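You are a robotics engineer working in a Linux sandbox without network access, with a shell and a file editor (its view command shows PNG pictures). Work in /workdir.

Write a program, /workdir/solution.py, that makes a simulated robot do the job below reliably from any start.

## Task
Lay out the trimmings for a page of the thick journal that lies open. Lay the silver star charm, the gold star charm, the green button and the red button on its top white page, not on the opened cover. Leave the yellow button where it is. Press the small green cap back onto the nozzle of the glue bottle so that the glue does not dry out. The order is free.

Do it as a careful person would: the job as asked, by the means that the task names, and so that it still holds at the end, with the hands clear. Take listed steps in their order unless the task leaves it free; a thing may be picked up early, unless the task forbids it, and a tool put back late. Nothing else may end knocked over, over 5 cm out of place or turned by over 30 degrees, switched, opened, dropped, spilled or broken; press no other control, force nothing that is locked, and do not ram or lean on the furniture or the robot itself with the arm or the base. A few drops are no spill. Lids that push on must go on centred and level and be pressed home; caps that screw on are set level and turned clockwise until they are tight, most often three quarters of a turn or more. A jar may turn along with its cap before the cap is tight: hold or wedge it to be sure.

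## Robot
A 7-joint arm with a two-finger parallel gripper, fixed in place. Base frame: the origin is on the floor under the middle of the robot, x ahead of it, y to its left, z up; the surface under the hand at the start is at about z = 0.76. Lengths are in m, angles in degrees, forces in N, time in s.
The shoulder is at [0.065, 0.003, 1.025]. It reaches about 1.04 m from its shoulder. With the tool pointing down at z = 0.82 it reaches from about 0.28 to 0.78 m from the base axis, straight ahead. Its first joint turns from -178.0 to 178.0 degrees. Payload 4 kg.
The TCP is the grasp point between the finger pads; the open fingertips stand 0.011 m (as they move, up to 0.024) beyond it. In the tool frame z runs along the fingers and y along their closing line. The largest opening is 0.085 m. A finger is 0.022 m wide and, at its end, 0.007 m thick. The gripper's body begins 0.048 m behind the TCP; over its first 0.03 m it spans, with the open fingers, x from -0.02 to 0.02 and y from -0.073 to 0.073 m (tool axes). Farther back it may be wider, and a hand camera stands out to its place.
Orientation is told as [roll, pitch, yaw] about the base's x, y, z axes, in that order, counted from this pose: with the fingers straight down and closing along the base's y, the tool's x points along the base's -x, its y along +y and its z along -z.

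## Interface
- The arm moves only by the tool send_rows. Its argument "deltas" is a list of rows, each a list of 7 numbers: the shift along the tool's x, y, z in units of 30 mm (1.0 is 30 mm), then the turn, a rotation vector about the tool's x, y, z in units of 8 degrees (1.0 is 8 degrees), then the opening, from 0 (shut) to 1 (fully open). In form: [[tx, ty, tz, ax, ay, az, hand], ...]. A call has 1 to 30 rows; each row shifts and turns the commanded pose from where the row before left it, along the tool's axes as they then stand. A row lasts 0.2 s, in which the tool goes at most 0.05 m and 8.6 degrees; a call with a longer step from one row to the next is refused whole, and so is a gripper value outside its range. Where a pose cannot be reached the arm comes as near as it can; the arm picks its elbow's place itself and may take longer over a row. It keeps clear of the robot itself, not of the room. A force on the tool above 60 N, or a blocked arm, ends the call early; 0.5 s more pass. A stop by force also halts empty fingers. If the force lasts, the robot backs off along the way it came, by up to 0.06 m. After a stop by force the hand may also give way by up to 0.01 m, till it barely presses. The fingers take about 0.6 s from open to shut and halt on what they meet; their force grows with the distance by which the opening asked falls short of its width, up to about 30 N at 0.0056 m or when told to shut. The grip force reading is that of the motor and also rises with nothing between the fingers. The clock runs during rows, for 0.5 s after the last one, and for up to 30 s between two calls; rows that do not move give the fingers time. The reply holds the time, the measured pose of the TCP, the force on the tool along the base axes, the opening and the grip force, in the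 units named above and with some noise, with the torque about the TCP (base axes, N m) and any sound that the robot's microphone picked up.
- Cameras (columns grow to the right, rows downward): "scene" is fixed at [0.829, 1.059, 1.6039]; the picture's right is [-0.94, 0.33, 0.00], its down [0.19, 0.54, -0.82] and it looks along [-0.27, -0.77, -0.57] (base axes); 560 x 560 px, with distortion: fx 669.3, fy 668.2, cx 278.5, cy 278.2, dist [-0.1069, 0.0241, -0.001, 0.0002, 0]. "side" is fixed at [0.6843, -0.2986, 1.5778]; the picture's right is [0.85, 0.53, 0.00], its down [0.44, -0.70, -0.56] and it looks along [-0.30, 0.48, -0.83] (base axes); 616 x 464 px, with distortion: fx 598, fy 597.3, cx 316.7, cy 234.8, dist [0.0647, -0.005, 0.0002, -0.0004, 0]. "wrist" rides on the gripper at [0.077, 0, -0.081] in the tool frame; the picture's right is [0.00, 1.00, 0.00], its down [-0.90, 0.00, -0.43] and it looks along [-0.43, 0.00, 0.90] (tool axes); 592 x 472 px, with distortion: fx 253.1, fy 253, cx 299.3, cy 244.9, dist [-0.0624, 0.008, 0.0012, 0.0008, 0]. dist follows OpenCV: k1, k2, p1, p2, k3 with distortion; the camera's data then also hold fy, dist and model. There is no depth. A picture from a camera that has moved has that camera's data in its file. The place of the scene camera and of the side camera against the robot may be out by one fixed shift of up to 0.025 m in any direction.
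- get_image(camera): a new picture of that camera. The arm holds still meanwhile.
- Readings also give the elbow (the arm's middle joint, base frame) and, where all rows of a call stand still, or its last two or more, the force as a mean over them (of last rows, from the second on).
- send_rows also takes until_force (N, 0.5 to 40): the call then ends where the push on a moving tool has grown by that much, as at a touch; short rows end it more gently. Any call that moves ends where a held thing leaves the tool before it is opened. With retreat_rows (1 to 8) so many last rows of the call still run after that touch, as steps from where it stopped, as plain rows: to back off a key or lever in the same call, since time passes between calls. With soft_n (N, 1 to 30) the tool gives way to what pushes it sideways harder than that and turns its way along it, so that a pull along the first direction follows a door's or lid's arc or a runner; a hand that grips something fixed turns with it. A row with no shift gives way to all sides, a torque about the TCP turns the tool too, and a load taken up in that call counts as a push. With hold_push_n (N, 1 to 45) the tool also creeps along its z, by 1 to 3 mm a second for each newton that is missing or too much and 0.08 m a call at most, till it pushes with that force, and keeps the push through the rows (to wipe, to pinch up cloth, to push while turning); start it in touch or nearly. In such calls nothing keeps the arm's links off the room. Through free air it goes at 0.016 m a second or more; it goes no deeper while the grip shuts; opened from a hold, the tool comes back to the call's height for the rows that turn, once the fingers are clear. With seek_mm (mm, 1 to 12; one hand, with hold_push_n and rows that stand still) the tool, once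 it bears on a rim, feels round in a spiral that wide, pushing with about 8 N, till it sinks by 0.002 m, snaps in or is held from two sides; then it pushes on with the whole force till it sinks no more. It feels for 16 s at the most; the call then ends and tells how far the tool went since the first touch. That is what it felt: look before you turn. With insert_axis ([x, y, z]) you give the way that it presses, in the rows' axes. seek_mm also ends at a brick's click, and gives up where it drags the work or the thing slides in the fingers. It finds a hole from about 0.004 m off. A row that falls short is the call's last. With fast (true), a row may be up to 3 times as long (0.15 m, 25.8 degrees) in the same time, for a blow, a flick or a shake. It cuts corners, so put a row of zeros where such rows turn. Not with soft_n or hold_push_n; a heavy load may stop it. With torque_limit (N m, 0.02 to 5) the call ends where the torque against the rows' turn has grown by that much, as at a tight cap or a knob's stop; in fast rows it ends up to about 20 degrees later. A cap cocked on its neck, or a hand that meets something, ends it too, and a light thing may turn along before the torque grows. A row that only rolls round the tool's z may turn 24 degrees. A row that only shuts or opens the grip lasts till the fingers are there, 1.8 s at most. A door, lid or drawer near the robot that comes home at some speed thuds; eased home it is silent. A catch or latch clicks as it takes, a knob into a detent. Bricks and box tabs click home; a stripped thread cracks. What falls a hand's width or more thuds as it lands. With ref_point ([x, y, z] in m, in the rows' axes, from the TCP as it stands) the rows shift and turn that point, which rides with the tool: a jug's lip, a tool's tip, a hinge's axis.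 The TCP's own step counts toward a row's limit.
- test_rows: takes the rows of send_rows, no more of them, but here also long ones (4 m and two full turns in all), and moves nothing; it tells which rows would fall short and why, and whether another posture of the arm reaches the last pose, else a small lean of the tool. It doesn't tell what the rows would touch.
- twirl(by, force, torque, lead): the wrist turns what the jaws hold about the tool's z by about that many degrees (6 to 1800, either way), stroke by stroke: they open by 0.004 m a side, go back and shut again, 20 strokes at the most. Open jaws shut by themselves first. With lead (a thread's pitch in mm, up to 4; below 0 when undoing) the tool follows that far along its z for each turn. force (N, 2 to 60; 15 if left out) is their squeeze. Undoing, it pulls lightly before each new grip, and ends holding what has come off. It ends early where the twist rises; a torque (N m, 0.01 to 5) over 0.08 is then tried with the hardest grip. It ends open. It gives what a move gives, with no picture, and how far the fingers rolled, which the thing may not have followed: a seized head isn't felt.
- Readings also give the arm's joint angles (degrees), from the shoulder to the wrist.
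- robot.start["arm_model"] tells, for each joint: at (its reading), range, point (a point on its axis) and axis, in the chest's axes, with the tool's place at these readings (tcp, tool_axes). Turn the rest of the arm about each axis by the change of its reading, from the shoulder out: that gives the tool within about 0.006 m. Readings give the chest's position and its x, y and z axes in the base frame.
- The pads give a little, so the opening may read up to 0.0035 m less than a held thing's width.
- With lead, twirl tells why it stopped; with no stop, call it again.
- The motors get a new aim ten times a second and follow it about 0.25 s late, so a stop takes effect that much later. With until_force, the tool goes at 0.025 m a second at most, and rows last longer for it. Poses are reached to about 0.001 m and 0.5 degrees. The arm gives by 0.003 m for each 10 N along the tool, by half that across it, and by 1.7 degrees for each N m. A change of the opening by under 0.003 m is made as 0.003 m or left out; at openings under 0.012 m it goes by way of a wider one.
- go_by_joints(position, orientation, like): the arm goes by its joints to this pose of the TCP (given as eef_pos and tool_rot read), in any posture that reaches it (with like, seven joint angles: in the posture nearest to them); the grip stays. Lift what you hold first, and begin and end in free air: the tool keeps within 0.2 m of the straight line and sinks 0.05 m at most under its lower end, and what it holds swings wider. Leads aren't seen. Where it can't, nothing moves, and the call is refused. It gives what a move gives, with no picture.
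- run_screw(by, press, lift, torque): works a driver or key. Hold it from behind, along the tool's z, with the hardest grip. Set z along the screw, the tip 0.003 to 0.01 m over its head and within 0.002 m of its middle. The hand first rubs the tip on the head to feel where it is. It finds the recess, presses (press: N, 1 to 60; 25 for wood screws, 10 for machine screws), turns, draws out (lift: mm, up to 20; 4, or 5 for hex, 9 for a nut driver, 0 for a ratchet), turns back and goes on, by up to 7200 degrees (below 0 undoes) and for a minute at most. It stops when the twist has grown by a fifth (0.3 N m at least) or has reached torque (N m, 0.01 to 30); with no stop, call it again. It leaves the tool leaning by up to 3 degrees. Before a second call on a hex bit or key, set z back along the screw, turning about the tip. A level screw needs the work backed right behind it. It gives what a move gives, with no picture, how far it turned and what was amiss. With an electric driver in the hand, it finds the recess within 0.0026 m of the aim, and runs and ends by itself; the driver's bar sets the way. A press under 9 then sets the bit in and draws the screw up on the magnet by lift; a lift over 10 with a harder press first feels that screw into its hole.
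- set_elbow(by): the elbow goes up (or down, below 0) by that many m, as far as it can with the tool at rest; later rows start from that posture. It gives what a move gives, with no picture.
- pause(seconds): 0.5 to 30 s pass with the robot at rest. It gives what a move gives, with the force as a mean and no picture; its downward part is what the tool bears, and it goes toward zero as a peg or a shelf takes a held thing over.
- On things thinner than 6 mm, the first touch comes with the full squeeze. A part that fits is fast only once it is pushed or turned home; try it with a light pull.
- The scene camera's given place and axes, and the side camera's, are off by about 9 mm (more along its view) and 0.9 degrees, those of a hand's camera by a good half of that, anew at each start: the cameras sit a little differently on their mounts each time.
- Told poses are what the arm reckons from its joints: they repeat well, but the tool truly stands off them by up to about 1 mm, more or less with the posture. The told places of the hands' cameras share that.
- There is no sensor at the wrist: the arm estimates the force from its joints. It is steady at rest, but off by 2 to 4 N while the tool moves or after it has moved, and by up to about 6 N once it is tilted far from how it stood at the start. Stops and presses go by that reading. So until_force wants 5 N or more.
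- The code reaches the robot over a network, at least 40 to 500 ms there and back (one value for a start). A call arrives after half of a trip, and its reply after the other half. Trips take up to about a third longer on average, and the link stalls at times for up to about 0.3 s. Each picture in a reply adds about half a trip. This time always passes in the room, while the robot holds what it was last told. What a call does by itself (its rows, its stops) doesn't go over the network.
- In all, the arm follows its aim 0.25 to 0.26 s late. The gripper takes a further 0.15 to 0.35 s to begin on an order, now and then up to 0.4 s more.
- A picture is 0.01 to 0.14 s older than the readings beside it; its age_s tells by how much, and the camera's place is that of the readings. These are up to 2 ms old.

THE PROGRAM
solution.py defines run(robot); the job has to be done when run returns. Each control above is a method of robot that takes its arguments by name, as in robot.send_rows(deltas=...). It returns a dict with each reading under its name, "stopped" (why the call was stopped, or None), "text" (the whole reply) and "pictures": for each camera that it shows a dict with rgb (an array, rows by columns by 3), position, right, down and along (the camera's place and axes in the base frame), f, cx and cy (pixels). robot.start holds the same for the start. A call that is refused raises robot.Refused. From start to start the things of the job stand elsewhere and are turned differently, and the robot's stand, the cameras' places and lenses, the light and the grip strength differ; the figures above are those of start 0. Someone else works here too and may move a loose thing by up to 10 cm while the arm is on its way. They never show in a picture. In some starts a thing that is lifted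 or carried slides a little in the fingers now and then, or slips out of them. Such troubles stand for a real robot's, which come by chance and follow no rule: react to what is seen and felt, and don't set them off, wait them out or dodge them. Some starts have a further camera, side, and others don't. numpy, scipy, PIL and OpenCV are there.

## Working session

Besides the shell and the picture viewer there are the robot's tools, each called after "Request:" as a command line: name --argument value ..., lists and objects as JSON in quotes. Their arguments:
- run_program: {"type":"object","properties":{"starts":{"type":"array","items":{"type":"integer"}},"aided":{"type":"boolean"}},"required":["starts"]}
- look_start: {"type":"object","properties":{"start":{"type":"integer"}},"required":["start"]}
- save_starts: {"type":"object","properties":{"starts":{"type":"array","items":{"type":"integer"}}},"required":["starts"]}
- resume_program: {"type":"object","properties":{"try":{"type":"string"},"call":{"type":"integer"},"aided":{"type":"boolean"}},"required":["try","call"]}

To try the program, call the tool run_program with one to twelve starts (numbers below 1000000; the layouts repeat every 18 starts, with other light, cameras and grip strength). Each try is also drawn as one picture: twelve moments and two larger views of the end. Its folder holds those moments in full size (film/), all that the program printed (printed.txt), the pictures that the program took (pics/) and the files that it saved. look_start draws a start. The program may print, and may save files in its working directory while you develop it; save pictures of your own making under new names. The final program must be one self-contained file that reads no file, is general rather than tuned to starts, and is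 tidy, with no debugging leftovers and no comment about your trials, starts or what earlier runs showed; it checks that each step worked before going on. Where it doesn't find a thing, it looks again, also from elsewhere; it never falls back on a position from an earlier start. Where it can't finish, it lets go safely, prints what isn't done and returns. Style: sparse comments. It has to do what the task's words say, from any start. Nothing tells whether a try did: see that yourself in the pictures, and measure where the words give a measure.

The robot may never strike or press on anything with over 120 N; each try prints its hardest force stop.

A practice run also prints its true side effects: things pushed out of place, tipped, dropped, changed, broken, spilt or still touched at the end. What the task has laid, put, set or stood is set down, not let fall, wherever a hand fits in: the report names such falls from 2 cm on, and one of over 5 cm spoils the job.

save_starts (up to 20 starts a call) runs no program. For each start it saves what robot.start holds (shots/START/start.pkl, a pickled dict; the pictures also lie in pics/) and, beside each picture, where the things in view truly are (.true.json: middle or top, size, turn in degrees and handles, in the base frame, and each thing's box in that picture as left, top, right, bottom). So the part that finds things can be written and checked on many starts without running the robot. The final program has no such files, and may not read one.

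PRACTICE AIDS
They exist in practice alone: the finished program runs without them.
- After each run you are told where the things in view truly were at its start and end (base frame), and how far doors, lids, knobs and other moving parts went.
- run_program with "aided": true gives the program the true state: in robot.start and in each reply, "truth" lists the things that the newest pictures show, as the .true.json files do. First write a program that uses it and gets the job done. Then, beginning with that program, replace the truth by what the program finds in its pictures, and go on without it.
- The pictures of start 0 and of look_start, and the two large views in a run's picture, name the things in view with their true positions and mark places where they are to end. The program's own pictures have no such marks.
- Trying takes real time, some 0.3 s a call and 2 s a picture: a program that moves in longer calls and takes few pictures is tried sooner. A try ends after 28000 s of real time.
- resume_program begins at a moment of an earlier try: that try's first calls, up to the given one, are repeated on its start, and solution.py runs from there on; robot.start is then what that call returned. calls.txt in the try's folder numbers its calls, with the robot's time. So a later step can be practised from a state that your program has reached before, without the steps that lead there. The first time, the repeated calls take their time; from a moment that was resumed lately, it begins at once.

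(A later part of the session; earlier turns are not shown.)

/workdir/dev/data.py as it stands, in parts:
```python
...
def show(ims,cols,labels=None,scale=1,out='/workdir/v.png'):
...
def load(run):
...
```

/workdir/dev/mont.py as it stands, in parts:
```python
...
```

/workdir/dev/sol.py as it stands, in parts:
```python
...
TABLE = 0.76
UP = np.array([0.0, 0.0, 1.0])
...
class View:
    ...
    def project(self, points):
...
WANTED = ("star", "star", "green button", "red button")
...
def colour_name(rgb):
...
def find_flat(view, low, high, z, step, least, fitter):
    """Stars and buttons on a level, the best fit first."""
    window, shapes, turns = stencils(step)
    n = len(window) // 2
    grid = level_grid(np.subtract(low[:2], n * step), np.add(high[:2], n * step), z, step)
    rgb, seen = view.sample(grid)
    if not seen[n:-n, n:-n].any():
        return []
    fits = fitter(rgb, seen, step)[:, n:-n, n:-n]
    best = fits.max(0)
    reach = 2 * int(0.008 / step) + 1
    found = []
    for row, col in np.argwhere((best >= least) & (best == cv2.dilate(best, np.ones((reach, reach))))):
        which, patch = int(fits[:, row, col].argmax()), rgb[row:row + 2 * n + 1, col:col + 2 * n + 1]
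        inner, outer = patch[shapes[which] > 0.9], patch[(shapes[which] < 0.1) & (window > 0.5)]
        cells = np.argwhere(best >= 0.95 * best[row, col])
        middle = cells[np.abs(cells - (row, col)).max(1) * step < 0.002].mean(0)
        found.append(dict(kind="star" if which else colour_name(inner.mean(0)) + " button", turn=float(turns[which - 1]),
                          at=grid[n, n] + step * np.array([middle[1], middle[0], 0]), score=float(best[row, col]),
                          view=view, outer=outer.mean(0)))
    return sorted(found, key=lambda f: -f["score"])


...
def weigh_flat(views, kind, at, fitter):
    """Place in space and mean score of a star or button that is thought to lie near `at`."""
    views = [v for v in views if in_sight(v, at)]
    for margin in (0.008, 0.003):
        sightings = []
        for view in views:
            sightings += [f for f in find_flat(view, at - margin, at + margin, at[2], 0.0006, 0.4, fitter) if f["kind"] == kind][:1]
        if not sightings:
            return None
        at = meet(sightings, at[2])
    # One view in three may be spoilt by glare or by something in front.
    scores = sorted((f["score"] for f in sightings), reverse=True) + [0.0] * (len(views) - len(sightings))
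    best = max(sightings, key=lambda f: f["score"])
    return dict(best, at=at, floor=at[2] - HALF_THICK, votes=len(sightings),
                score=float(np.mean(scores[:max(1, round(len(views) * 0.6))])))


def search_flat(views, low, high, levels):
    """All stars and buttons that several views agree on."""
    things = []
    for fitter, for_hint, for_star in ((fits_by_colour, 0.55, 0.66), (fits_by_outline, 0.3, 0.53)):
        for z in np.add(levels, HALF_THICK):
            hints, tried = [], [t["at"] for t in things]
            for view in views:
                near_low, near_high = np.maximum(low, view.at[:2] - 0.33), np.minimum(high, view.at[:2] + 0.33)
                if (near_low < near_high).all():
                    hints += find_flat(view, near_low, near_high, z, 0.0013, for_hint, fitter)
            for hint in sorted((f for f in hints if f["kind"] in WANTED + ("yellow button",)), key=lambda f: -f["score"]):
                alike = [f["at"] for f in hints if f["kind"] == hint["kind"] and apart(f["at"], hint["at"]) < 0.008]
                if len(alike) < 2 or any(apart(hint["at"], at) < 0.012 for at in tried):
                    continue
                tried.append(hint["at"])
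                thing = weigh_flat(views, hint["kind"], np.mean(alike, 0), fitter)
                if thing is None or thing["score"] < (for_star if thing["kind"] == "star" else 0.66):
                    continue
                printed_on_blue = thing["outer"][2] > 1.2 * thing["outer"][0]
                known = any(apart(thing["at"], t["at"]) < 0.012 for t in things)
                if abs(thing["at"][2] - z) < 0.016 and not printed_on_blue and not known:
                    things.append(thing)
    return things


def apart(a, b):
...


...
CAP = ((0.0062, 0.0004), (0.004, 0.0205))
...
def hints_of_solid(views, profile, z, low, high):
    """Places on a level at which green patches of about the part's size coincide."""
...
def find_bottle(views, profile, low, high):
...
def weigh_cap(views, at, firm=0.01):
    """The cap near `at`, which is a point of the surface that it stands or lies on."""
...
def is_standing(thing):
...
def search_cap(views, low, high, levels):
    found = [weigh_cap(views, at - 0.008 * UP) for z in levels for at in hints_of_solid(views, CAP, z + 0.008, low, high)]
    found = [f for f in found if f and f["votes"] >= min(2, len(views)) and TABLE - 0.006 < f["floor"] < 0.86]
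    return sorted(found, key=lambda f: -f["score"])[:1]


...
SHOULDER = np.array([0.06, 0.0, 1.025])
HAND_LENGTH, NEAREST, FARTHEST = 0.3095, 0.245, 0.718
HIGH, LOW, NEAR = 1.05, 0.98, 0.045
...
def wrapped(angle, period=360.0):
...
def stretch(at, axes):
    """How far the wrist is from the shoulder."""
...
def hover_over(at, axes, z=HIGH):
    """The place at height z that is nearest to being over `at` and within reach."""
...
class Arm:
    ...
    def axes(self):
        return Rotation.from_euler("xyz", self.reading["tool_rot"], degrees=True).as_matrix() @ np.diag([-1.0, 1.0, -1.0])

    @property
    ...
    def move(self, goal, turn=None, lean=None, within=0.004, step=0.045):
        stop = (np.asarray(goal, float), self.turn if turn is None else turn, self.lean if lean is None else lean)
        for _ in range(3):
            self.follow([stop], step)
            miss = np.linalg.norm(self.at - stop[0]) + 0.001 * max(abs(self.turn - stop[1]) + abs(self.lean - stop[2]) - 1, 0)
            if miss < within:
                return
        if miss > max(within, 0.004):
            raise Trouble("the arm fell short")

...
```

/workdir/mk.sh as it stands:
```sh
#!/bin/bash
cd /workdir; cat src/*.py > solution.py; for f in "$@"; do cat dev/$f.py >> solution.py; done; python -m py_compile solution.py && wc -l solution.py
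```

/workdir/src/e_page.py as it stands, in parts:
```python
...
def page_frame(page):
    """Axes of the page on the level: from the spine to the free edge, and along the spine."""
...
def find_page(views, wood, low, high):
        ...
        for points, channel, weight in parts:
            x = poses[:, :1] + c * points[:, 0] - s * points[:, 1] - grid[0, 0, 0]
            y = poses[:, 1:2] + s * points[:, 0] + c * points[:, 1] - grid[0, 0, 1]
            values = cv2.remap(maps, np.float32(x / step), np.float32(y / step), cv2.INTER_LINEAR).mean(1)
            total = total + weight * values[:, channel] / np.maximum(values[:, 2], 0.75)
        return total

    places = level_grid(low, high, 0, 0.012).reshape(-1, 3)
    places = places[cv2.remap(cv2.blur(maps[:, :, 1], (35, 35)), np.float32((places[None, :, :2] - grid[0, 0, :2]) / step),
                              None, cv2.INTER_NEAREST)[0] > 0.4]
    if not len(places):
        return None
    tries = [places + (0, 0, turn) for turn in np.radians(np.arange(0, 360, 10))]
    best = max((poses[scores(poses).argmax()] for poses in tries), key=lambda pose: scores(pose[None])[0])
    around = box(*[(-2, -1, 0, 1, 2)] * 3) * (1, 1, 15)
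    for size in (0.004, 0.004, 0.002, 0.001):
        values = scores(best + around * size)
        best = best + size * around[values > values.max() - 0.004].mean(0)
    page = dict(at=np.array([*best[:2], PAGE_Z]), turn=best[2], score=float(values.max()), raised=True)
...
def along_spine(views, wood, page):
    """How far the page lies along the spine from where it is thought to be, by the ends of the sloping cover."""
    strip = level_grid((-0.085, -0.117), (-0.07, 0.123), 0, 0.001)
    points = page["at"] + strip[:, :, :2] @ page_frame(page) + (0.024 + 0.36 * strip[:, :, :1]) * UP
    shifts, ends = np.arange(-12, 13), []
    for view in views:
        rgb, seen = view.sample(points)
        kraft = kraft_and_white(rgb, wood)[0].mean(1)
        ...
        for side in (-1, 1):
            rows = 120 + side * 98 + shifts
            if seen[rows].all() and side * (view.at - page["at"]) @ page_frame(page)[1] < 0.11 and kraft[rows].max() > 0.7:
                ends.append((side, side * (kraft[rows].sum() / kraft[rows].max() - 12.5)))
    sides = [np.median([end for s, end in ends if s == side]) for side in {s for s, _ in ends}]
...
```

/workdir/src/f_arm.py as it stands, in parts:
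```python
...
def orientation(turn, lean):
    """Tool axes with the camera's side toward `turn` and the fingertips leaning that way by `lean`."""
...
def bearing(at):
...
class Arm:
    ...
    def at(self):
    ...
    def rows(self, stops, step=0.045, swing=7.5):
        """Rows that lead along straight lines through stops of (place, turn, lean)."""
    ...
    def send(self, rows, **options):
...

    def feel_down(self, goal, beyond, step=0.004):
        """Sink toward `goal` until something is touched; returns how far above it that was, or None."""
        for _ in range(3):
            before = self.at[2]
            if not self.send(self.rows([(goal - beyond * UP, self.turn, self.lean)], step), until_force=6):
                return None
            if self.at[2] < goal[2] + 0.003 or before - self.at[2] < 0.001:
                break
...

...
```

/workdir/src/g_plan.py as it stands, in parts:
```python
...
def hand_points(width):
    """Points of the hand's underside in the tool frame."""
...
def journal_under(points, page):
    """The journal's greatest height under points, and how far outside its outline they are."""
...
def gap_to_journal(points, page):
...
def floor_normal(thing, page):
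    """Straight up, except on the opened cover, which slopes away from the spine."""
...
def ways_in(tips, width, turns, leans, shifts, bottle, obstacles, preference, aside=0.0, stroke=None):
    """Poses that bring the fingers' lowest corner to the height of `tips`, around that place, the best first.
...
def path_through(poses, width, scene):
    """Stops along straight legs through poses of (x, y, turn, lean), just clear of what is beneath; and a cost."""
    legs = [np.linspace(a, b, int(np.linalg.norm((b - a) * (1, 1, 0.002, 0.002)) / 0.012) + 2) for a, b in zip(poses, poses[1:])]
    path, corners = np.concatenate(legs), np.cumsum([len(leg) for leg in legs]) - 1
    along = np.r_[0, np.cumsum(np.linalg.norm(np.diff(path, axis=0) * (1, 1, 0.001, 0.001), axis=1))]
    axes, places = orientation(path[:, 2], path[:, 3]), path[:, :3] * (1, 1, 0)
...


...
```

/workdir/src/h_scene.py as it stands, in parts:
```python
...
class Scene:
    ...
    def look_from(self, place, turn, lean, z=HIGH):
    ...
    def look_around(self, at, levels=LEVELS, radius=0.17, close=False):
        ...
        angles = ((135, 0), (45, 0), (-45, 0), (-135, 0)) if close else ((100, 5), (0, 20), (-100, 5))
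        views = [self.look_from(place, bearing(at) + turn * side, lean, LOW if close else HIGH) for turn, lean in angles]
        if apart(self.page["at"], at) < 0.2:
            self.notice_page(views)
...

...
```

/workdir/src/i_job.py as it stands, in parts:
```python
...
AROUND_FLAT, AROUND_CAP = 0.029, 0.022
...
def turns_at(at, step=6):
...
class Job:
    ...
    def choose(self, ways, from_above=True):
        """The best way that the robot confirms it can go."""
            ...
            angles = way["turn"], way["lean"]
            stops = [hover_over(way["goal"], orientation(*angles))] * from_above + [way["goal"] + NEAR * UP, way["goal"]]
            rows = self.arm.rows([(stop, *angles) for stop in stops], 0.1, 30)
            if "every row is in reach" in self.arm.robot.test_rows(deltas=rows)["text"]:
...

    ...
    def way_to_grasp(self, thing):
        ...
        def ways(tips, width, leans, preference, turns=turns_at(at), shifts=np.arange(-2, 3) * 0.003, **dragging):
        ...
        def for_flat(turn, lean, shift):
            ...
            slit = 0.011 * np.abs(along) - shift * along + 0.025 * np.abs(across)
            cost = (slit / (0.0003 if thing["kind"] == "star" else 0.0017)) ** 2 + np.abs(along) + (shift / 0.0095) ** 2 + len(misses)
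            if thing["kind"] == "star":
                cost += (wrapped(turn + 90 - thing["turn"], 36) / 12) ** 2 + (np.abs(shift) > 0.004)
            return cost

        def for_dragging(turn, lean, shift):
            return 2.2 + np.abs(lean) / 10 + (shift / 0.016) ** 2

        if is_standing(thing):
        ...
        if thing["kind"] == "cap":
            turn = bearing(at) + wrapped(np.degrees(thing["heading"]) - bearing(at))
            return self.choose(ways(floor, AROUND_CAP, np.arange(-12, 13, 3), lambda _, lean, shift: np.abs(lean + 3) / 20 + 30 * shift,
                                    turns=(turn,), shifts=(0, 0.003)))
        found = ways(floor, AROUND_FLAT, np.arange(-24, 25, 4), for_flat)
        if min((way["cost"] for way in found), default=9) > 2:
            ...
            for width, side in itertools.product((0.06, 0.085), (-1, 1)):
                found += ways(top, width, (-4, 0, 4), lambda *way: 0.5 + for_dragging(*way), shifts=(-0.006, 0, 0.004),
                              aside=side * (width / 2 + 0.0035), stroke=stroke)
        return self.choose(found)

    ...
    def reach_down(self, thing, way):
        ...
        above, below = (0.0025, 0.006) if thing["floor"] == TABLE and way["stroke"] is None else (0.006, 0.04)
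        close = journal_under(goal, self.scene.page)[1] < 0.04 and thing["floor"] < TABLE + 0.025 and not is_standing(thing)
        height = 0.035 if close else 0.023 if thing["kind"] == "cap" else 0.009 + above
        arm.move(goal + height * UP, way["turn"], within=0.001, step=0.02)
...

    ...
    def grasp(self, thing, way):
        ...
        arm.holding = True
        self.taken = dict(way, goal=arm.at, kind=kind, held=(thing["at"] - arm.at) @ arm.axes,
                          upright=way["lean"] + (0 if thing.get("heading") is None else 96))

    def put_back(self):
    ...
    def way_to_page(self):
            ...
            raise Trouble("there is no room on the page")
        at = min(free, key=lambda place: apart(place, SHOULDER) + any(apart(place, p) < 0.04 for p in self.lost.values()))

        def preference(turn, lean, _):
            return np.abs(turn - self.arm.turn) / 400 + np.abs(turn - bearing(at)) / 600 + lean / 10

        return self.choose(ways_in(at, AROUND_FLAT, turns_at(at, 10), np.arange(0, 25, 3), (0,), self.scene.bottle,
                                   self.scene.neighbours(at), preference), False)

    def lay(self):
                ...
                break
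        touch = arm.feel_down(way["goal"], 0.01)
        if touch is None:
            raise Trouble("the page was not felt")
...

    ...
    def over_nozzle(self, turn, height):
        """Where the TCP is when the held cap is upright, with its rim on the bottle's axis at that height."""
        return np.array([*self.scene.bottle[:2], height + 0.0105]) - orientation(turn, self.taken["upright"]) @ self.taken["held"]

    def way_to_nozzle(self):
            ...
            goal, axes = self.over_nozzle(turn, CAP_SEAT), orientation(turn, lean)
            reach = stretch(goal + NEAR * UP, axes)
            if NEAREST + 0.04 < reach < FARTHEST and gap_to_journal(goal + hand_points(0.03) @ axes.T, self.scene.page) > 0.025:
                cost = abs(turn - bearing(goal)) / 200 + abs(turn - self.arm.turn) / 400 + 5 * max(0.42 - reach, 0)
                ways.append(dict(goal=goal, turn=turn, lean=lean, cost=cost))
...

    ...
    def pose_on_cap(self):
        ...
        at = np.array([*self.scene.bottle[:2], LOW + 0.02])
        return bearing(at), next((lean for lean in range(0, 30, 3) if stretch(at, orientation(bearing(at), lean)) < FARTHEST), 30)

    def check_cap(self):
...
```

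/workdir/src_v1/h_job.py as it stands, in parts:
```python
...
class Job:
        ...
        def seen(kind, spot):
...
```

```bash
cd /workdir && ls shots | head -40; ls runs/022_start38/film runs/022_start38/pics | head -30; grep -n "" runs/022_start38/calls.txt | tail -32 | cut -c1-200
```

```text
0
1
10
11
12
13
14
15
16
17
2
3
4
5
6
7
8
9
runs/022_start38/film:
00_0s.png
01_21s.png
02_39s.png
03_81s.png
04_99s.png
05_118s.png
06_141s.png
07_169s.png
08_206s.png
09_244s.png
10_288s.png
11_334s.png

runs/022_start38/pics:
000_scene.json
000_scene.png
000_side.json
000_side.png
000_wrist.json
000_wrist.png
004_wrist.json
004_wrist.png
007_wrist.json
007_wrist.png
009_wrist.json
009_wrist.png
012_wrist.json
012_wrist.png
014_wrist.json
132:132 277.6 s get_image
133:133 279.3 s send_rows
134:134 280.7 s send_rows
135:135 281.0 s get_image
136:136 282.8 s test_rows
137:137 285.8 s send_rows
138:138 286.1 s get_image
139:139 288.1 s send_rows
140:140 288.4 s get_image
141:141 289.9 s send_rows
142:142 292.0 s send_rows
143:143 293.6 s send_rows
144:144 293.9 s test_rows
145:145 297.2 s send_rows
146:146 297.5 s get_image
147:147 298.7 s send_rows
148:148 301.2 s send_rows
149:149 302.2 s send_rows
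150:150 303.2 s send_rows
151:151 304.4 s send_rows
152:152 305.5 s send_rows
153:153 307.5 s send_rows
154:154 309.1 s send_rows
155:155 310.8 s send_rows
156:156 311.3 s get_image
157:157 315.1 s send_rows
158:158 315.4 s get_image
159:159 319.9 s send_rows
160:160 320.3 s get_image
161:161 324.1 s send_rows
162:162 324.3 s get_image
163:163 333.5 s send_rows
```

```bash
cd /workdir && cat > solution.py <<'E'
def run(robot):
    r = robot.get_image(camera="scene")
    print(r["eef_pos"], [(t["name"], t.get("centre", t.get("top"))) for t in r["truth"] if "glue" in t["name"]])
E
```

```text
(no output)
```

Request:
resume_program --try "022_start38" --call 143 --aided true

```text
start 38: the program crashed; ended at 294 s after 1 calls; force stops 0; side effects: glue bottle/cap is still touched; picture: runs/023_start38/film.png
truly, at the start (base frame, m): star charm middle [0.482, -0.186, 0.761], turned 9.0 degrees; journal's first page top [0.715, 0.171, 0.822], turned -142.0 degrees; button middle [0.474, -0.112, 0.762], turned -71.0 degrees; button middle [0.386, -0.248, 0.762], turned -161.0 degrees; star charm middle [0.294, 0.028, 0.761], turned 99.0 degrees; glue bottle middle [0.366, 0.039, 0.845], turned -74.0 degrees; glue cap middle [0.42, -0.105, 0.771], turned -90.0 degrees; button middle [0.485, -0.255, 0.762], turned -90.0 degrees; kelp chipboard shape middle [0.6, -0.111, 0.775], turned -90.0 degrees; kelp sticker middle [0.593, -0.254, 0.774], its own corners [[0.579, -0.225, 0.774], [0.579, -0.282, 0.774], [0.607, -0.282, 0.774], [0.607, -0.225, 0.774]], 100% lying open; sailing boat chipboard shape middle [0.598, -0.067, 0.775], turned -90.0 degrees; starfish sticker middle [0.621, -0.192, 0.774], its own corners [[0.601, -0.166,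 0.774], [0.601, -0.218, 0.774], [0.651, -0.218, 0.774], [0.651, -0.166, 0.774]], 100% lying open; fair winds sticker middle [0.626, -0.254, 0.774], its own corners [[0.614, -0.225, 0.774], [0.614, -0.282, 0.774], [0.638, -0.282, 0.774], [0.638, -0.225, 0.774]], 100% lying open; lighthouse chipboard shape middle [0.612, -0.03, 0.775], turned -90.0 degrees; seahorse chipboard shape middle [0.61, -0.001, 0.775], turned -90.0 degrees; herring sticker middle [0.67, -0.255, 0.774], its own corners [[0.646, -0.227, 0.774], [0.646, -0.283, 0.774], [0.694, -0.283, 0.774], [0.694, -0.227, 0.774]], 100% lying open
truly, at the end (base frame, m): star charm middle [0.671, 0.193, 0.824], turned 7.0 degrees; journal's first page top [0.715, 0.171, 0.822], turned -142.0 degrees; button middle [0.706, 0.223, 0.824], turned -63.0 degrees; button middle [0.725, 0.123, 0.824], turned -157.0 degrees; star charm middle [0.694, 0.162, 0.824], turned 99.0 degrees; glue bottle middle [0.366, 0.039, 0.845], turned -74.0 degrees; glue cap middle [0.42, -0.105, 0.771], turned -90.0 degrees; button middle [0.485, -0.255, 0.762], turned -90.0 degrees; kelp chipboard shape middle [0.6, -0.111, 0.775], turned -90.0 degrees; sailing boat chipboard shape middle [0.598, -0.067, 0.775], turned -90.0 degrees; lighthouse chipboard shape middle [0.612, -0.03, 0.775], turned -90.0 degrees; seahorse chipboard shape middle [0.61, -0.001, 0.775], turned -90.0 degrees; starfish sticker middle [0.621, -0.192, 0.774], its own corners [[0.601, -0.166, 0.774], [0.601, -0.218, 0.774], [0.651, -0.218, 0.774], [0.651, -0.166, 0.774]], 100% lying open; kelp sticker middle [0.593, -0.254, 0.774], its own corners [[0.579, -0.225, 0.774], [0.579, -0.282, 0.774], [0.607, -0.282, 0.774], [0.607, -0.225, 0.774]], 100% lying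 open; fair winds sticker middle [0.626, -0.254, 0.774], its own corners [[0.614, -0.225, 0.774], [0.614, -0.282, 0.774], [0.638, -0.282, 0.774], [0.638, -0.225, 0.774]], 100% lying open; herring sticker middle [0.67, -0.255, 0.774], its own corners [[0.646, -0.227, 0.774], [0.646, -0.283, 0.774], [0.694, -0.283, 0.774], [0.694, -0.227, 0.774]], 100% lying open
truly, parts that move: first journal insert turns from 0 (shut) to 180 (open) degrees: -0 at the start, -0 to -0 on the way, -0 at the end; second journal insert turns from 0 (shut) to 175 (open) degrees: -0 at the start, -0 to -0 on the way, -0 at the end; third journal insert turns from 0 (shut) to 160 (open) degrees: -0 at the start, -0 to -0 on the way, -0 at the end; journal cover turns from 0 (shut) to 190 (open) degrees: 186 at the start, 186 to 186 on the way, 186 at the end; trinket box lid turns from 0 (shut) to 110 (open) degrees: -0 at the start, -0 to -0 on the way, -0 at the end
Traceback (most recent call last):
  File "solution.py", line 3, in run
    print(r["eef_pos"], [(t["name"], t.get("centre", t.get("top"))) for t in r["truth"] if "glue" in t["name"]])
          ~^^^^^^^^^^^
KeyError: 'eef_pos'
```

```bash
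cd /workdir && cat > solution.py <<'E'
def run(robot):
    r = robot.get_image(camera="scene")
    print([(t["name"], t.get("centre", t.get("top"))) for t in r["truth"] if "glue" in t["name"]])
E
cd dev; cat > t_b.py <<'E'
from data import *
V=load('022_start38')
ims=[]
for i in (41,42,43,44):
    f=S.find_bottle([V[i]],S.CAPPED if i==44 else S.COLLAR,*S.AREA)
    print(i,f)
    v=V[i]; p=v.project(np.array([0.3654,0.0395,0.9])); print(p)
    ims.append(v.rgb)
show(ims,2)
E
python t_b.py
```

```text
41 {'at': array([0.3654, 0.0395, 0.8984]), 'heading': None, 'votes': 1, 'score': 0.9375425670505723}
[166.1709 259.2883]
42 None
[-170.0492  612.9935]
43 {'at': array([0.3638, 0.0393, 0.8986]), 'heading': None, 'votes': 1, 'score': 0.9127402237876394}
[304.427  246.1767]
44 {'at': array([0.3634, 0.0391, 0.9117]), 'heading': None, 'votes': 1, 'score': 0.9439954720033851}
[303.142  245.5838]
```

View /workdir/v.png

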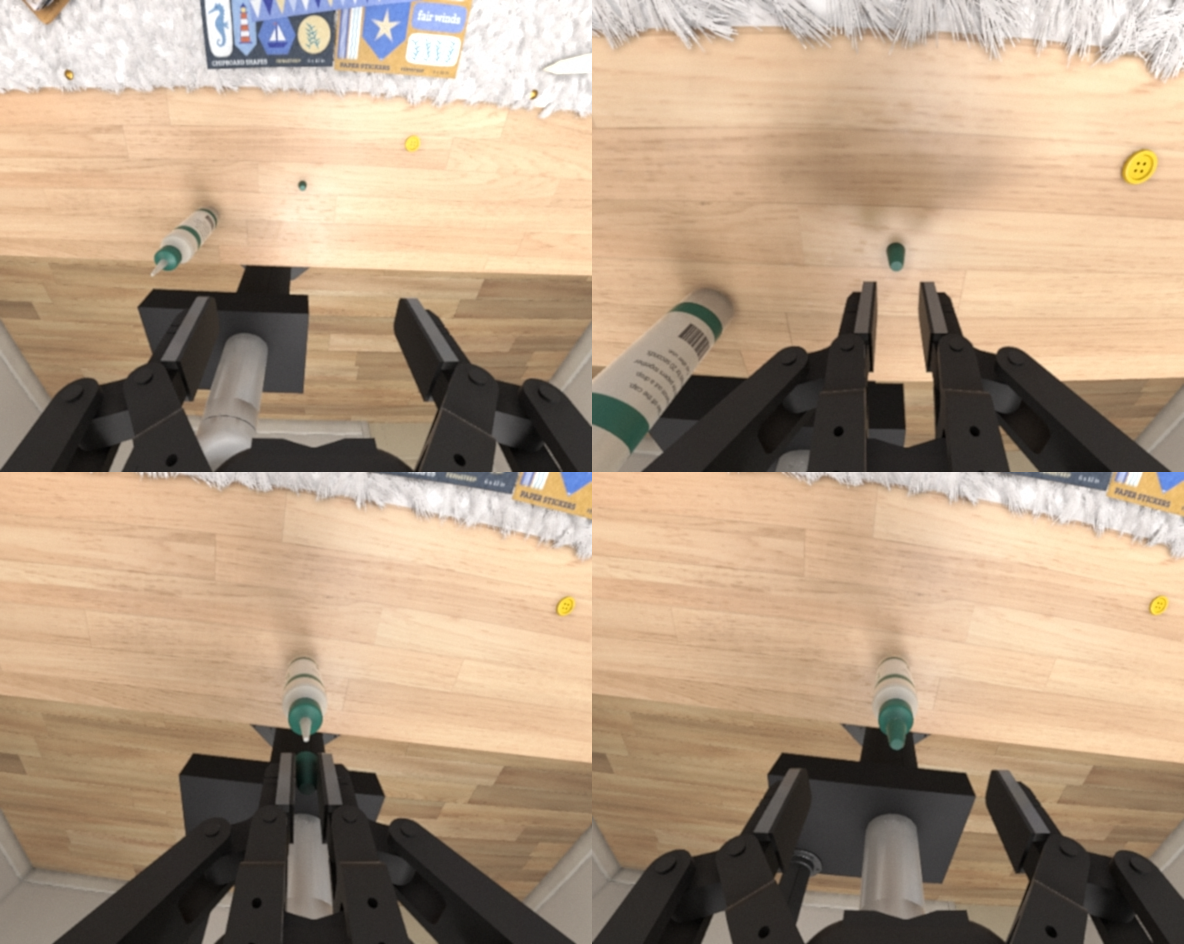

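Request:
resume_program --try "022_start38" --call 145 --aided true

```text
start 38: the program ran to its end; ended at 298 s after 1 calls; force stops 0; side effects: glue bottle/cap is still touched; picture: runs/024_start38/film.png
truly, at the start (base frame, m): star charm middle [0.482, -0.186, 0.761], turned 9.0 degrees; journal's first page top [0.715, 0.171, 0.822], turned -142.0 degrees; button middle [0.474, -0.112, 0.762], turned -71.0 degrees; button middle [0.386, -0.248, 0.762], turned -161.0 degrees; star charm middle [0.294, 0.028, 0.761], turned 99.0 degrees; glue bottle middle [0.366, 0.039, 0.845], turned -74.0 degrees; glue cap middle [0.42, -0.105, 0.771], turned -90.0 degrees; button middle [0.485, -0.255, 0.762], turned -90.0 degrees; kelp chipboard shape middle [0.6, -0.111, 0.775], turned -90.0 degrees; kelp sticker middle [0.593, -0.254, 0.774], its own corners [[0.579, -0.225, 0.774], [0.579, -0.282, 0.774], [0.607, -0.282, 0.774], [0.607, -0.225, 0.774]], 100% lying open; sailing boat chipboard shape middle [0.598, -0.067, 0.775], turned -90.0 degrees; starfish sticker middle [0.621, -0.192, 0.774], its own corners [[0.601, -0.166, 0.774], [0.601, -0.218, 0.774], [0.651, -0.218, 0.774], [0.651, -0.166, 0.774]], 100% lying open; fair winds sticker middle [0.626, -0.254, 0.774], its own corners [[0.614, -0.225, 0.774], [0.614, -0.282, 0.774], [0.638, -0.282, 0.774], [0.638, -0.225, 0.774]], 100% lying open; lighthouse chipboard shape middle [0.612, -0.03, 0.775], turned -90.0 degrees; seahorse chipboard shape middle [0.61, -0.001, 0.775], turned -90.0 degrees; herring sticker middle [0.67, -0.255, 0.774], its own corners [[0.646, -0.227, 0.774], [0.646, -0.283, 0.774], [0.694, -0.283, 0.774], [0.694, -0.227, 0.774]], 100% lying open
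truly, at the end (base frame, m): star charm middle [0.671, 0.193, 0.824], turned 7.0 degrees; journal's first page top [0.715, 0.171, 0.822], turned -142.0 degrees; button middle [0.706, 0.223, 0.824], turned -63.0 degrees; button middle [0.725, 0.123, 0.824], turned -157.0 degrees; star charm middle [0.694, 0.162, 0.824], turned 99.0 degrees; glue bottle middle [0.366, 0.039, 0.845], turned -74.0 degrees; glue cap middle [0.367, 0.04, 0.965], turned -85.0 degrees; seahorse chipboard shape middle [0.61, -0.001, 0.775], turned -90.0 degrees; sailing boat chipboard shape middle [0.598, -0.067, 0.775], turned -90.0 degrees; lighthouse chipboard shape middle [0.612, -0.03, 0.775], turned -90.0 degrees; kelp chipboard shape middle [0.6, -0.111, 0.775], turned -90.0 degrees; button middle [0.485, -0.255, 0.762], turned -90.0 degrees; starfish sticker middle [0.621, -0.192, 0.774], its own corners [[0.601, -0.166, 0.774], [0.601, -0.218, 0.774], [0.651, -0.218, 0.774], [0.651, -0.166, 0.774]], 100% lying open; jellyfish chipboard shape middle [0.705, -0.008, 0.775], turned -90.0 degrees; first journal insert middle [0.72, 0.176, 0.817], turned to -0.0 degrees (shut 0.0, open 180.0); second journal insert middle [0.72, 0.174, 0.806], turned to -0.0 degrees (shut 0.0, open 175.0)
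truly, parts that move: first journal insert turns from 0 (shut) to 180 (open) degrees: -0 at the start, -0 to -0 on the way, -0 at the end; second journal insert turns from 0 (shut) to 175 (open) degrees: -0 at the start, -0 to -0 on the way, -0 at the end
[('glue bottle', [0.366, 0.039, 0.845]), ('glue cap', [0.367, 0.04, 0.965])]
```

```bash
cd /workdir && cp -r src src_v3 && python - <<'E'
import re
def sub(f,a,b):
    s=open(f).read(); assert s.count(a)==1,(f,a,s.count(a)); open(f,'w').write(s.replace(a,b))
sub('src/f_arm.py','''    def feel_down(self, goal, beyond, step=0.004):
        """Sink toward `goal` until something is touched; returns how far above it that was, or None."""
        for _ in range(3):
            before = self.at[2]
            if not self.send(self.rows([(goal - beyond * UP, self.turn, self.lean)], step), until_force=6):
                return None
            if self.at[2] < goal[2] + 0.003 or before - self.at[2] < 0.001:''','''    def feel_down(self, goal, beyond, likely=0.003):
        """Sink toward `goal` until something is touched; returns how far above it that was, or None.

        The force reading is rough, so a touch that is higher than `likely` is tried again."""
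        for _ in range(3):
            before = self.at[2]
            if not self.send(self.rows([(goal - beyond * UP, self.turn, self.lean)], 0.004), until_force=6):
                return None
            if self.at[2] < goal[2] + likely or before - self.at[2] < 0.001:''')
sub('src/i_job.py','''        touch = arm.feel_down(way["goal"], 0.01)
''','''        touch = arm.feel_down(way["goal"], 0.01, 0.005)
''')
sub('src/i_job.py','''        self.taken = dict(way, goal=arm.at, kind=kind, held=(thing["at"] - arm.at) @ arm.axes,
                          upright=way["lean"] + (0 if thing.get("heading") is None else 96))
''','''        slant = floor_normal(thing, self.scene.page) @ orientation(way["turn"], way["lean"])[:, 0]
        self.taken = dict(way, goal=arm.at, kind=kind, held=(thing["at"] - arm.at) @ arm.axes,
                          upright=np.degrees(np.arcsin(slant)) + (0 if thing.get("heading") is None else 96))
''')
sub('src/i_job.py','''            return np.abs(turn - self.arm.turn) / 400 + np.abs(turn - bearing(at)) / 600 + lean / 10

        return self.choose(ways_in(at, AROUND_FLAT, turns_at(at, 10), np.arange(0, 25, 3), (0,), self.scene.bottle,''','''            tilt = np.abs(lean - self.taken["upright"])
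            return np.abs(turn - self.arm.turn) / 400 + np.abs(turn - bearing(at)) / 600 + tilt / 10

        return self.choose(ways_in(at, AROUND_FLAT, turns_at(at, 10), np.arange(-24, 25, 2), (0,), self.scene.bottle,''')
E
grep -n "feel_down" src/*.py dev/x_*.py; awk 'length>120{print FILENAME": "FNR": "length}' src/*.py
```

```text
src/f_arm.py:107:    def feel_down(self, goal, beyond, likely=0.003):
src/i_job.py:156:        touch = arm.feel_down(goal, 0 if is_standing(thing) else below)
src/i_job.py:161:                touch = arm.feel_down(goal, below)
src/i_job.py:192:        self.arm.feel_down(self.taken["goal"], 0.005)
src/i_job.py:219:        touch = arm.feel_down(way["goal"], 0.01, 0.005)
src/i_job.py:301:        touch = arm.feel_down(self.over_nozzle(way["turn"], CAP_SEAT), 0.012)
src/i_job.py:320:        touch = arm.feel_down(goal, 0.008)
src/i_job.py:364:            arm.feel_down(np.array([*arm.at[:2], TABLE]), 0)
dev/x_drag.py:9:        a.opening=width; a.move(g+0.03*UP); a.move(g+0.009*UP,within=0.001); h=a.feel_down(g,0.008); f0=a.reading['force']
dev/x_drag.py:21:        w=dict(goal=p+0.023*UP,turn=wrapped(np.degrees(P['turn'])-90),lean=0); job.carry(w); a.feel_down(w['goal'],0.02); a.grip(0.029)
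dev/x_hold.py:18:            a.feel_down(0.775)
dev/x_stray.py:20:        job.carry(w); a.feel_down(w['goal'],0.03); a.grip(AROUND_FLAT); _note('STRAY',mode,a.at+0.023*a.axes[:,2]); a.move(a.at+0.03*UP,step=0.02)
src/c_flat.py: 89: 121
src/c_flat.py: 122: 132
src/c_flat.py: 143: 122
src/d_solid.py: 139: 122
src/e_page.py: 84: 123
src/e_page.py: 109: 123
src/f_arm.py: 52: 122
src/f_arm.py: 97: 126
src/g_plan.py: 123: 129
src/h_scene.py: 57: 121
src/i_job.py: 46: 121
src/i_job.py: 104: 134
src/i_job.py: 116: 136
src/i_job.py: 153: 124
src/i_job.py: 202: 122
src/i_job.py: 242: 130
src/i_job.py: 249: 128
src/i_job.py: 272: 130
```

```bash
cd /workdir && python - <<'E'
def sub(f,a,b):
    f='src/'+f+'.py'; s=open(f).read(); assert s.count(a)==1,(f,a,s.count(a)); open(f,'w').write(s.replace(a,b))
sub('c_flat','''        found.append(dict(kind="star" if which else colour_name(inner.mean(0)) + " button", turn=float(turns[which - 1]),
                          at=grid[n, n] + step * np.array([middle[1], middle[0], 0]), score=float(best[row, col]),
                          view=view, outer=outer.mean(0)))
''','''        found.append(dict(kind="star" if which else colour_name(inner.mean(0)) + " button",
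                          at=grid[n, n] + step * np.array([middle[1], middle[0], 0]), turn=float(turns[which - 1]),
                          score=float(best[row, col]), view=view, outer=outer.mean(0)))
''')
sub('c_flat','''            sightings += [f for f in find_flat(view, at - margin, at + margin, at[2], 0.0006, 0.4, fitter) if f["kind"] == kind][:1]
''','''            found = find_flat(view, at - margin, at + margin, at[2], 0.0006, 0.4, fitter)
            sightings += [f for f in found if f["kind"] == kind][:1]
''')
sub('c_flat','''            for hint in sorted((f for f in hints if f["kind"] in WANTED + ("yellow button",)), key=lambda f: -f["score"]):
''','''            hints = [f for f in hints if f["kind"] in WANTED + ("yellow button",)]
            for hint in sorted(hints, key=lambda f: -f["score"]):
''')
sub('d_solid','''    found = [weigh_cap(views, at - 0.008 * UP) for z in levels for at in hints_of_solid(views, CAP, z + 0.008, low, high)]
''','''    hints = [at for z in levels for at in hints_of_solid(views, CAP, z + 0.008, low, high)]
    found = [weigh_cap(views, at - 0.008 * UP) for at in hints]
''')
sub('e_page','''    places = places[cv2.remap(cv2.blur(maps[:, :, 1], (35, 35)), np.float32((places[None, :, :2] - grid[0, 0, :2]) / step),
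                              None, cv2.INTER_NEAREST)[0] > 0.4]
''','''    cells = np.float32((places[None, :, :2] - grid[0, 0, :2]) / step)
    places = places[cv2.remap(cv2.blur(maps[:, :, 1], (35, 35)), cells, None, cv2.INTER_NEAREST)[0] > 0.4]
''')
sub('e_page','''            if seen[rows].all() and side * (view.at - page["at"]) @ page_frame(page)[1] < 0.11 and kraft[rows].max() > 0.7:
''','''            within = side * (view.at - page["at"]) @ page_frame(page)[1] < 0.11
            if within and seen[rows].all() and kraft[rows].max() > 0.7:
''')
sub('f_arm','''        return Rotation.from_euler("xyz", self.reading["tool_rot"], degrees=True).as_matrix() @ np.diag([-1.0, 1.0, -1.0])
''','''        turned = Rotation.from_euler("xyz", self.reading["tool_rot"], degrees=True)
        return turned.as_matrix() @ np.diag([-1.0, 1.0, -1.0])
''')
sub('f_arm','''            miss = np.linalg.norm(self.at - stop[0]) + 0.001 * max(abs(self.turn - stop[1]) + abs(self.lean - stop[2]) - 1, 0)
''','''            askew = abs(self.turn - stop[1]) + abs(self.lean - stop[2])
            miss = np.linalg.norm(self.at - stop[0]) + 0.001 * max(askew - 1, 0)
''')
sub('g_plan','''    legs = [np.linspace(a, b, int(np.linalg.norm((b - a) * (1, 1, 0.002, 0.002)) / 0.012) + 2) for a, b in zip(poses, poses[1:])]
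''','''    legs = [np.linspace(a, b, int(np.linalg.norm((b - a) * (1, 1, 0.002, 0.002)) / 0.012) + 2)
            for a, b in zip(poses, poses[1:])]
''')
sub('h_scene','''        views = [self.look_from(place, bearing(at) + turn * side, lean, LOW if close else HIGH) for turn, lean in angles]
''','''        height = LOW if close else HIGH
        views = [self.look_from(place, bearing(at) + turn * side, lean, height) for turn, lean in angles]
''')
sub('i_job','''            stops = [hover_over(way["goal"], orientation(*angles))] * from_above + [way["goal"] + NEAR * UP, way["goal"]]
''','''            stops = [hover_over(way["goal"], orientation(*angles))] if from_above else []
            stops += [way["goal"] + NEAR * UP, way["goal"]]
''')
sub('i_job','''            cost = (slit / (0.0003 if thing["kind"] == "star" else 0.0017)) ** 2 + np.abs(along) + (shift / 0.0095) ** 2 + len(misses)
            if thing["kind"] == "star":
                cost += (wrapped(turn + 90 - thing["turn"], 36) / 12) ** 2 + (np.abs(shift) > 0.004)
            return cost
''','''            cost = np.abs(along) + (shift / 0.0095) ** 2 + len(misses)
            if thing["kind"] != "star":
                return cost + (slit / 0.0017) ** 2
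            # A star is so thin that the fingertips must sit flat on what it lies on.
            askew = wrapped(turn + 90 - thing["turn"], 36)
            return cost + (slit / 0.0003) ** 2 + (askew / 12) ** 2 + (np.abs(shift) > 0.004)
''')
sub('i_job','''        def for_dragging(turn, lean, shift):
            return 2.2 + np.abs(lean) / 10 + (shift / 0.016) ** 2
''','''        def for_lying_cap(turn, lean, shift):
            return np.abs(lean + 3) / 20 + 30 * shift

        def for_dragging(turn, lean, shift):
            return 2.2 + np.abs(lean) / 10 + (shift / 0.016) ** 2

        def for_one_finger(turn, lean, shift):
            return 0.5 + for_dragging(turn, lean, shift)
''')
sub('i_job','''            turn = bearing(at) + wrapped(np.degrees(thing["heading"]) - bearing(at))
            return self.choose(ways(floor, AROUND_CAP, np.arange(-12, 13, 3), lambda _, lean, shift: np.abs(lean + 3) / 20 + 30 * shift,
                                    turns=(turn,), shifts=(0, 0.003)))
''','''            heading = bearing(at) + wrapped(np.degrees(thing["heading"]) - bearing(at))
            return self.choose(ways(floor, AROUND_CAP, np.arange(-12, 13, 3), for_lying_cap, (heading,), (0, 0.003)))
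''')
sub('i_job','''                found += ways(top, width, (-4, 0, 4), lambda *way: 0.5 + for_dragging(*way), shifts=(-0.006, 0, 0.004),
''','''                found += ways(top, width, (-4, 0, 4), for_one_finger, shifts=(-0.006, 0, 0.004),
''')
sub('i_job','''        close = journal_under(goal, self.scene.page)[1] < 0.04 and thing["floor"] < TABLE + 0.025 and not is_standing(thing)
''','''        low = thing["floor"] < TABLE + 0.025 and not is_standing(thing)
        close = low and journal_under(goal, self.scene.page)[1] < 0.04
''')
sub('i_job','''        at = min(free, key=lambda place: apart(place, SHOULDER) + any(apart(place, p) < 0.04 for p in self.lost.values()))
''','''        free = [at for at in free if all(apart(at, place) > 0.04 for place in self.lost.values())] or free
        at = min(free, key=lambda place: apart(place, SHOULDER))
''')
sub('i_job','''        return np.array([*self.scene.bottle[:2], height + 0.0105]) - orientation(turn, self.taken["upright"]) @ self.taken["held"]
''','''        held = orientation(turn, self.taken["upright"]) @ self.taken["held"]
        return np.array([*self.scene.bottle[:2], height + 0.0105]) - held
''')
sub('i_job','''            reach = stretch(goal + NEAR * UP, axes)
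            if NEAREST + 0.04 < reach < FARTHEST and gap_to_journal(goal + hand_points(0.03) @ axes.T, self.scene.page) > 0.025:
''','''            reach, hand = stretch(goal + NEAR * UP, axes), goal + hand_points(0.03) @ axes.T
            if NEAREST + 0.04 < reach < FARTHEST and gap_to_journal(hand, self.scene.page) > 0.025:
''')
sub('i_job','''        return bearing(at), next((lean for lean in range(0, 30, 3) if stretch(at, orientation(bearing(at), lean)) < FARTHEST), 30)
''','''        leans = [lean for lean in range(0, 30, 3) if stretch(at, orientation(bearing(at), lean)) < FARTHEST]
        return bearing(at), min(leans, default=30)
''')
E
awk 'length>120{print FILENAME": "FNR": "length}' src/*.py; ./mk.sh; python -m pyflakes solution.py 2>&1 | head; cp solution.py final_a.py
```

```text
1398 solution.py
python3.13: No module named pyflakes
```

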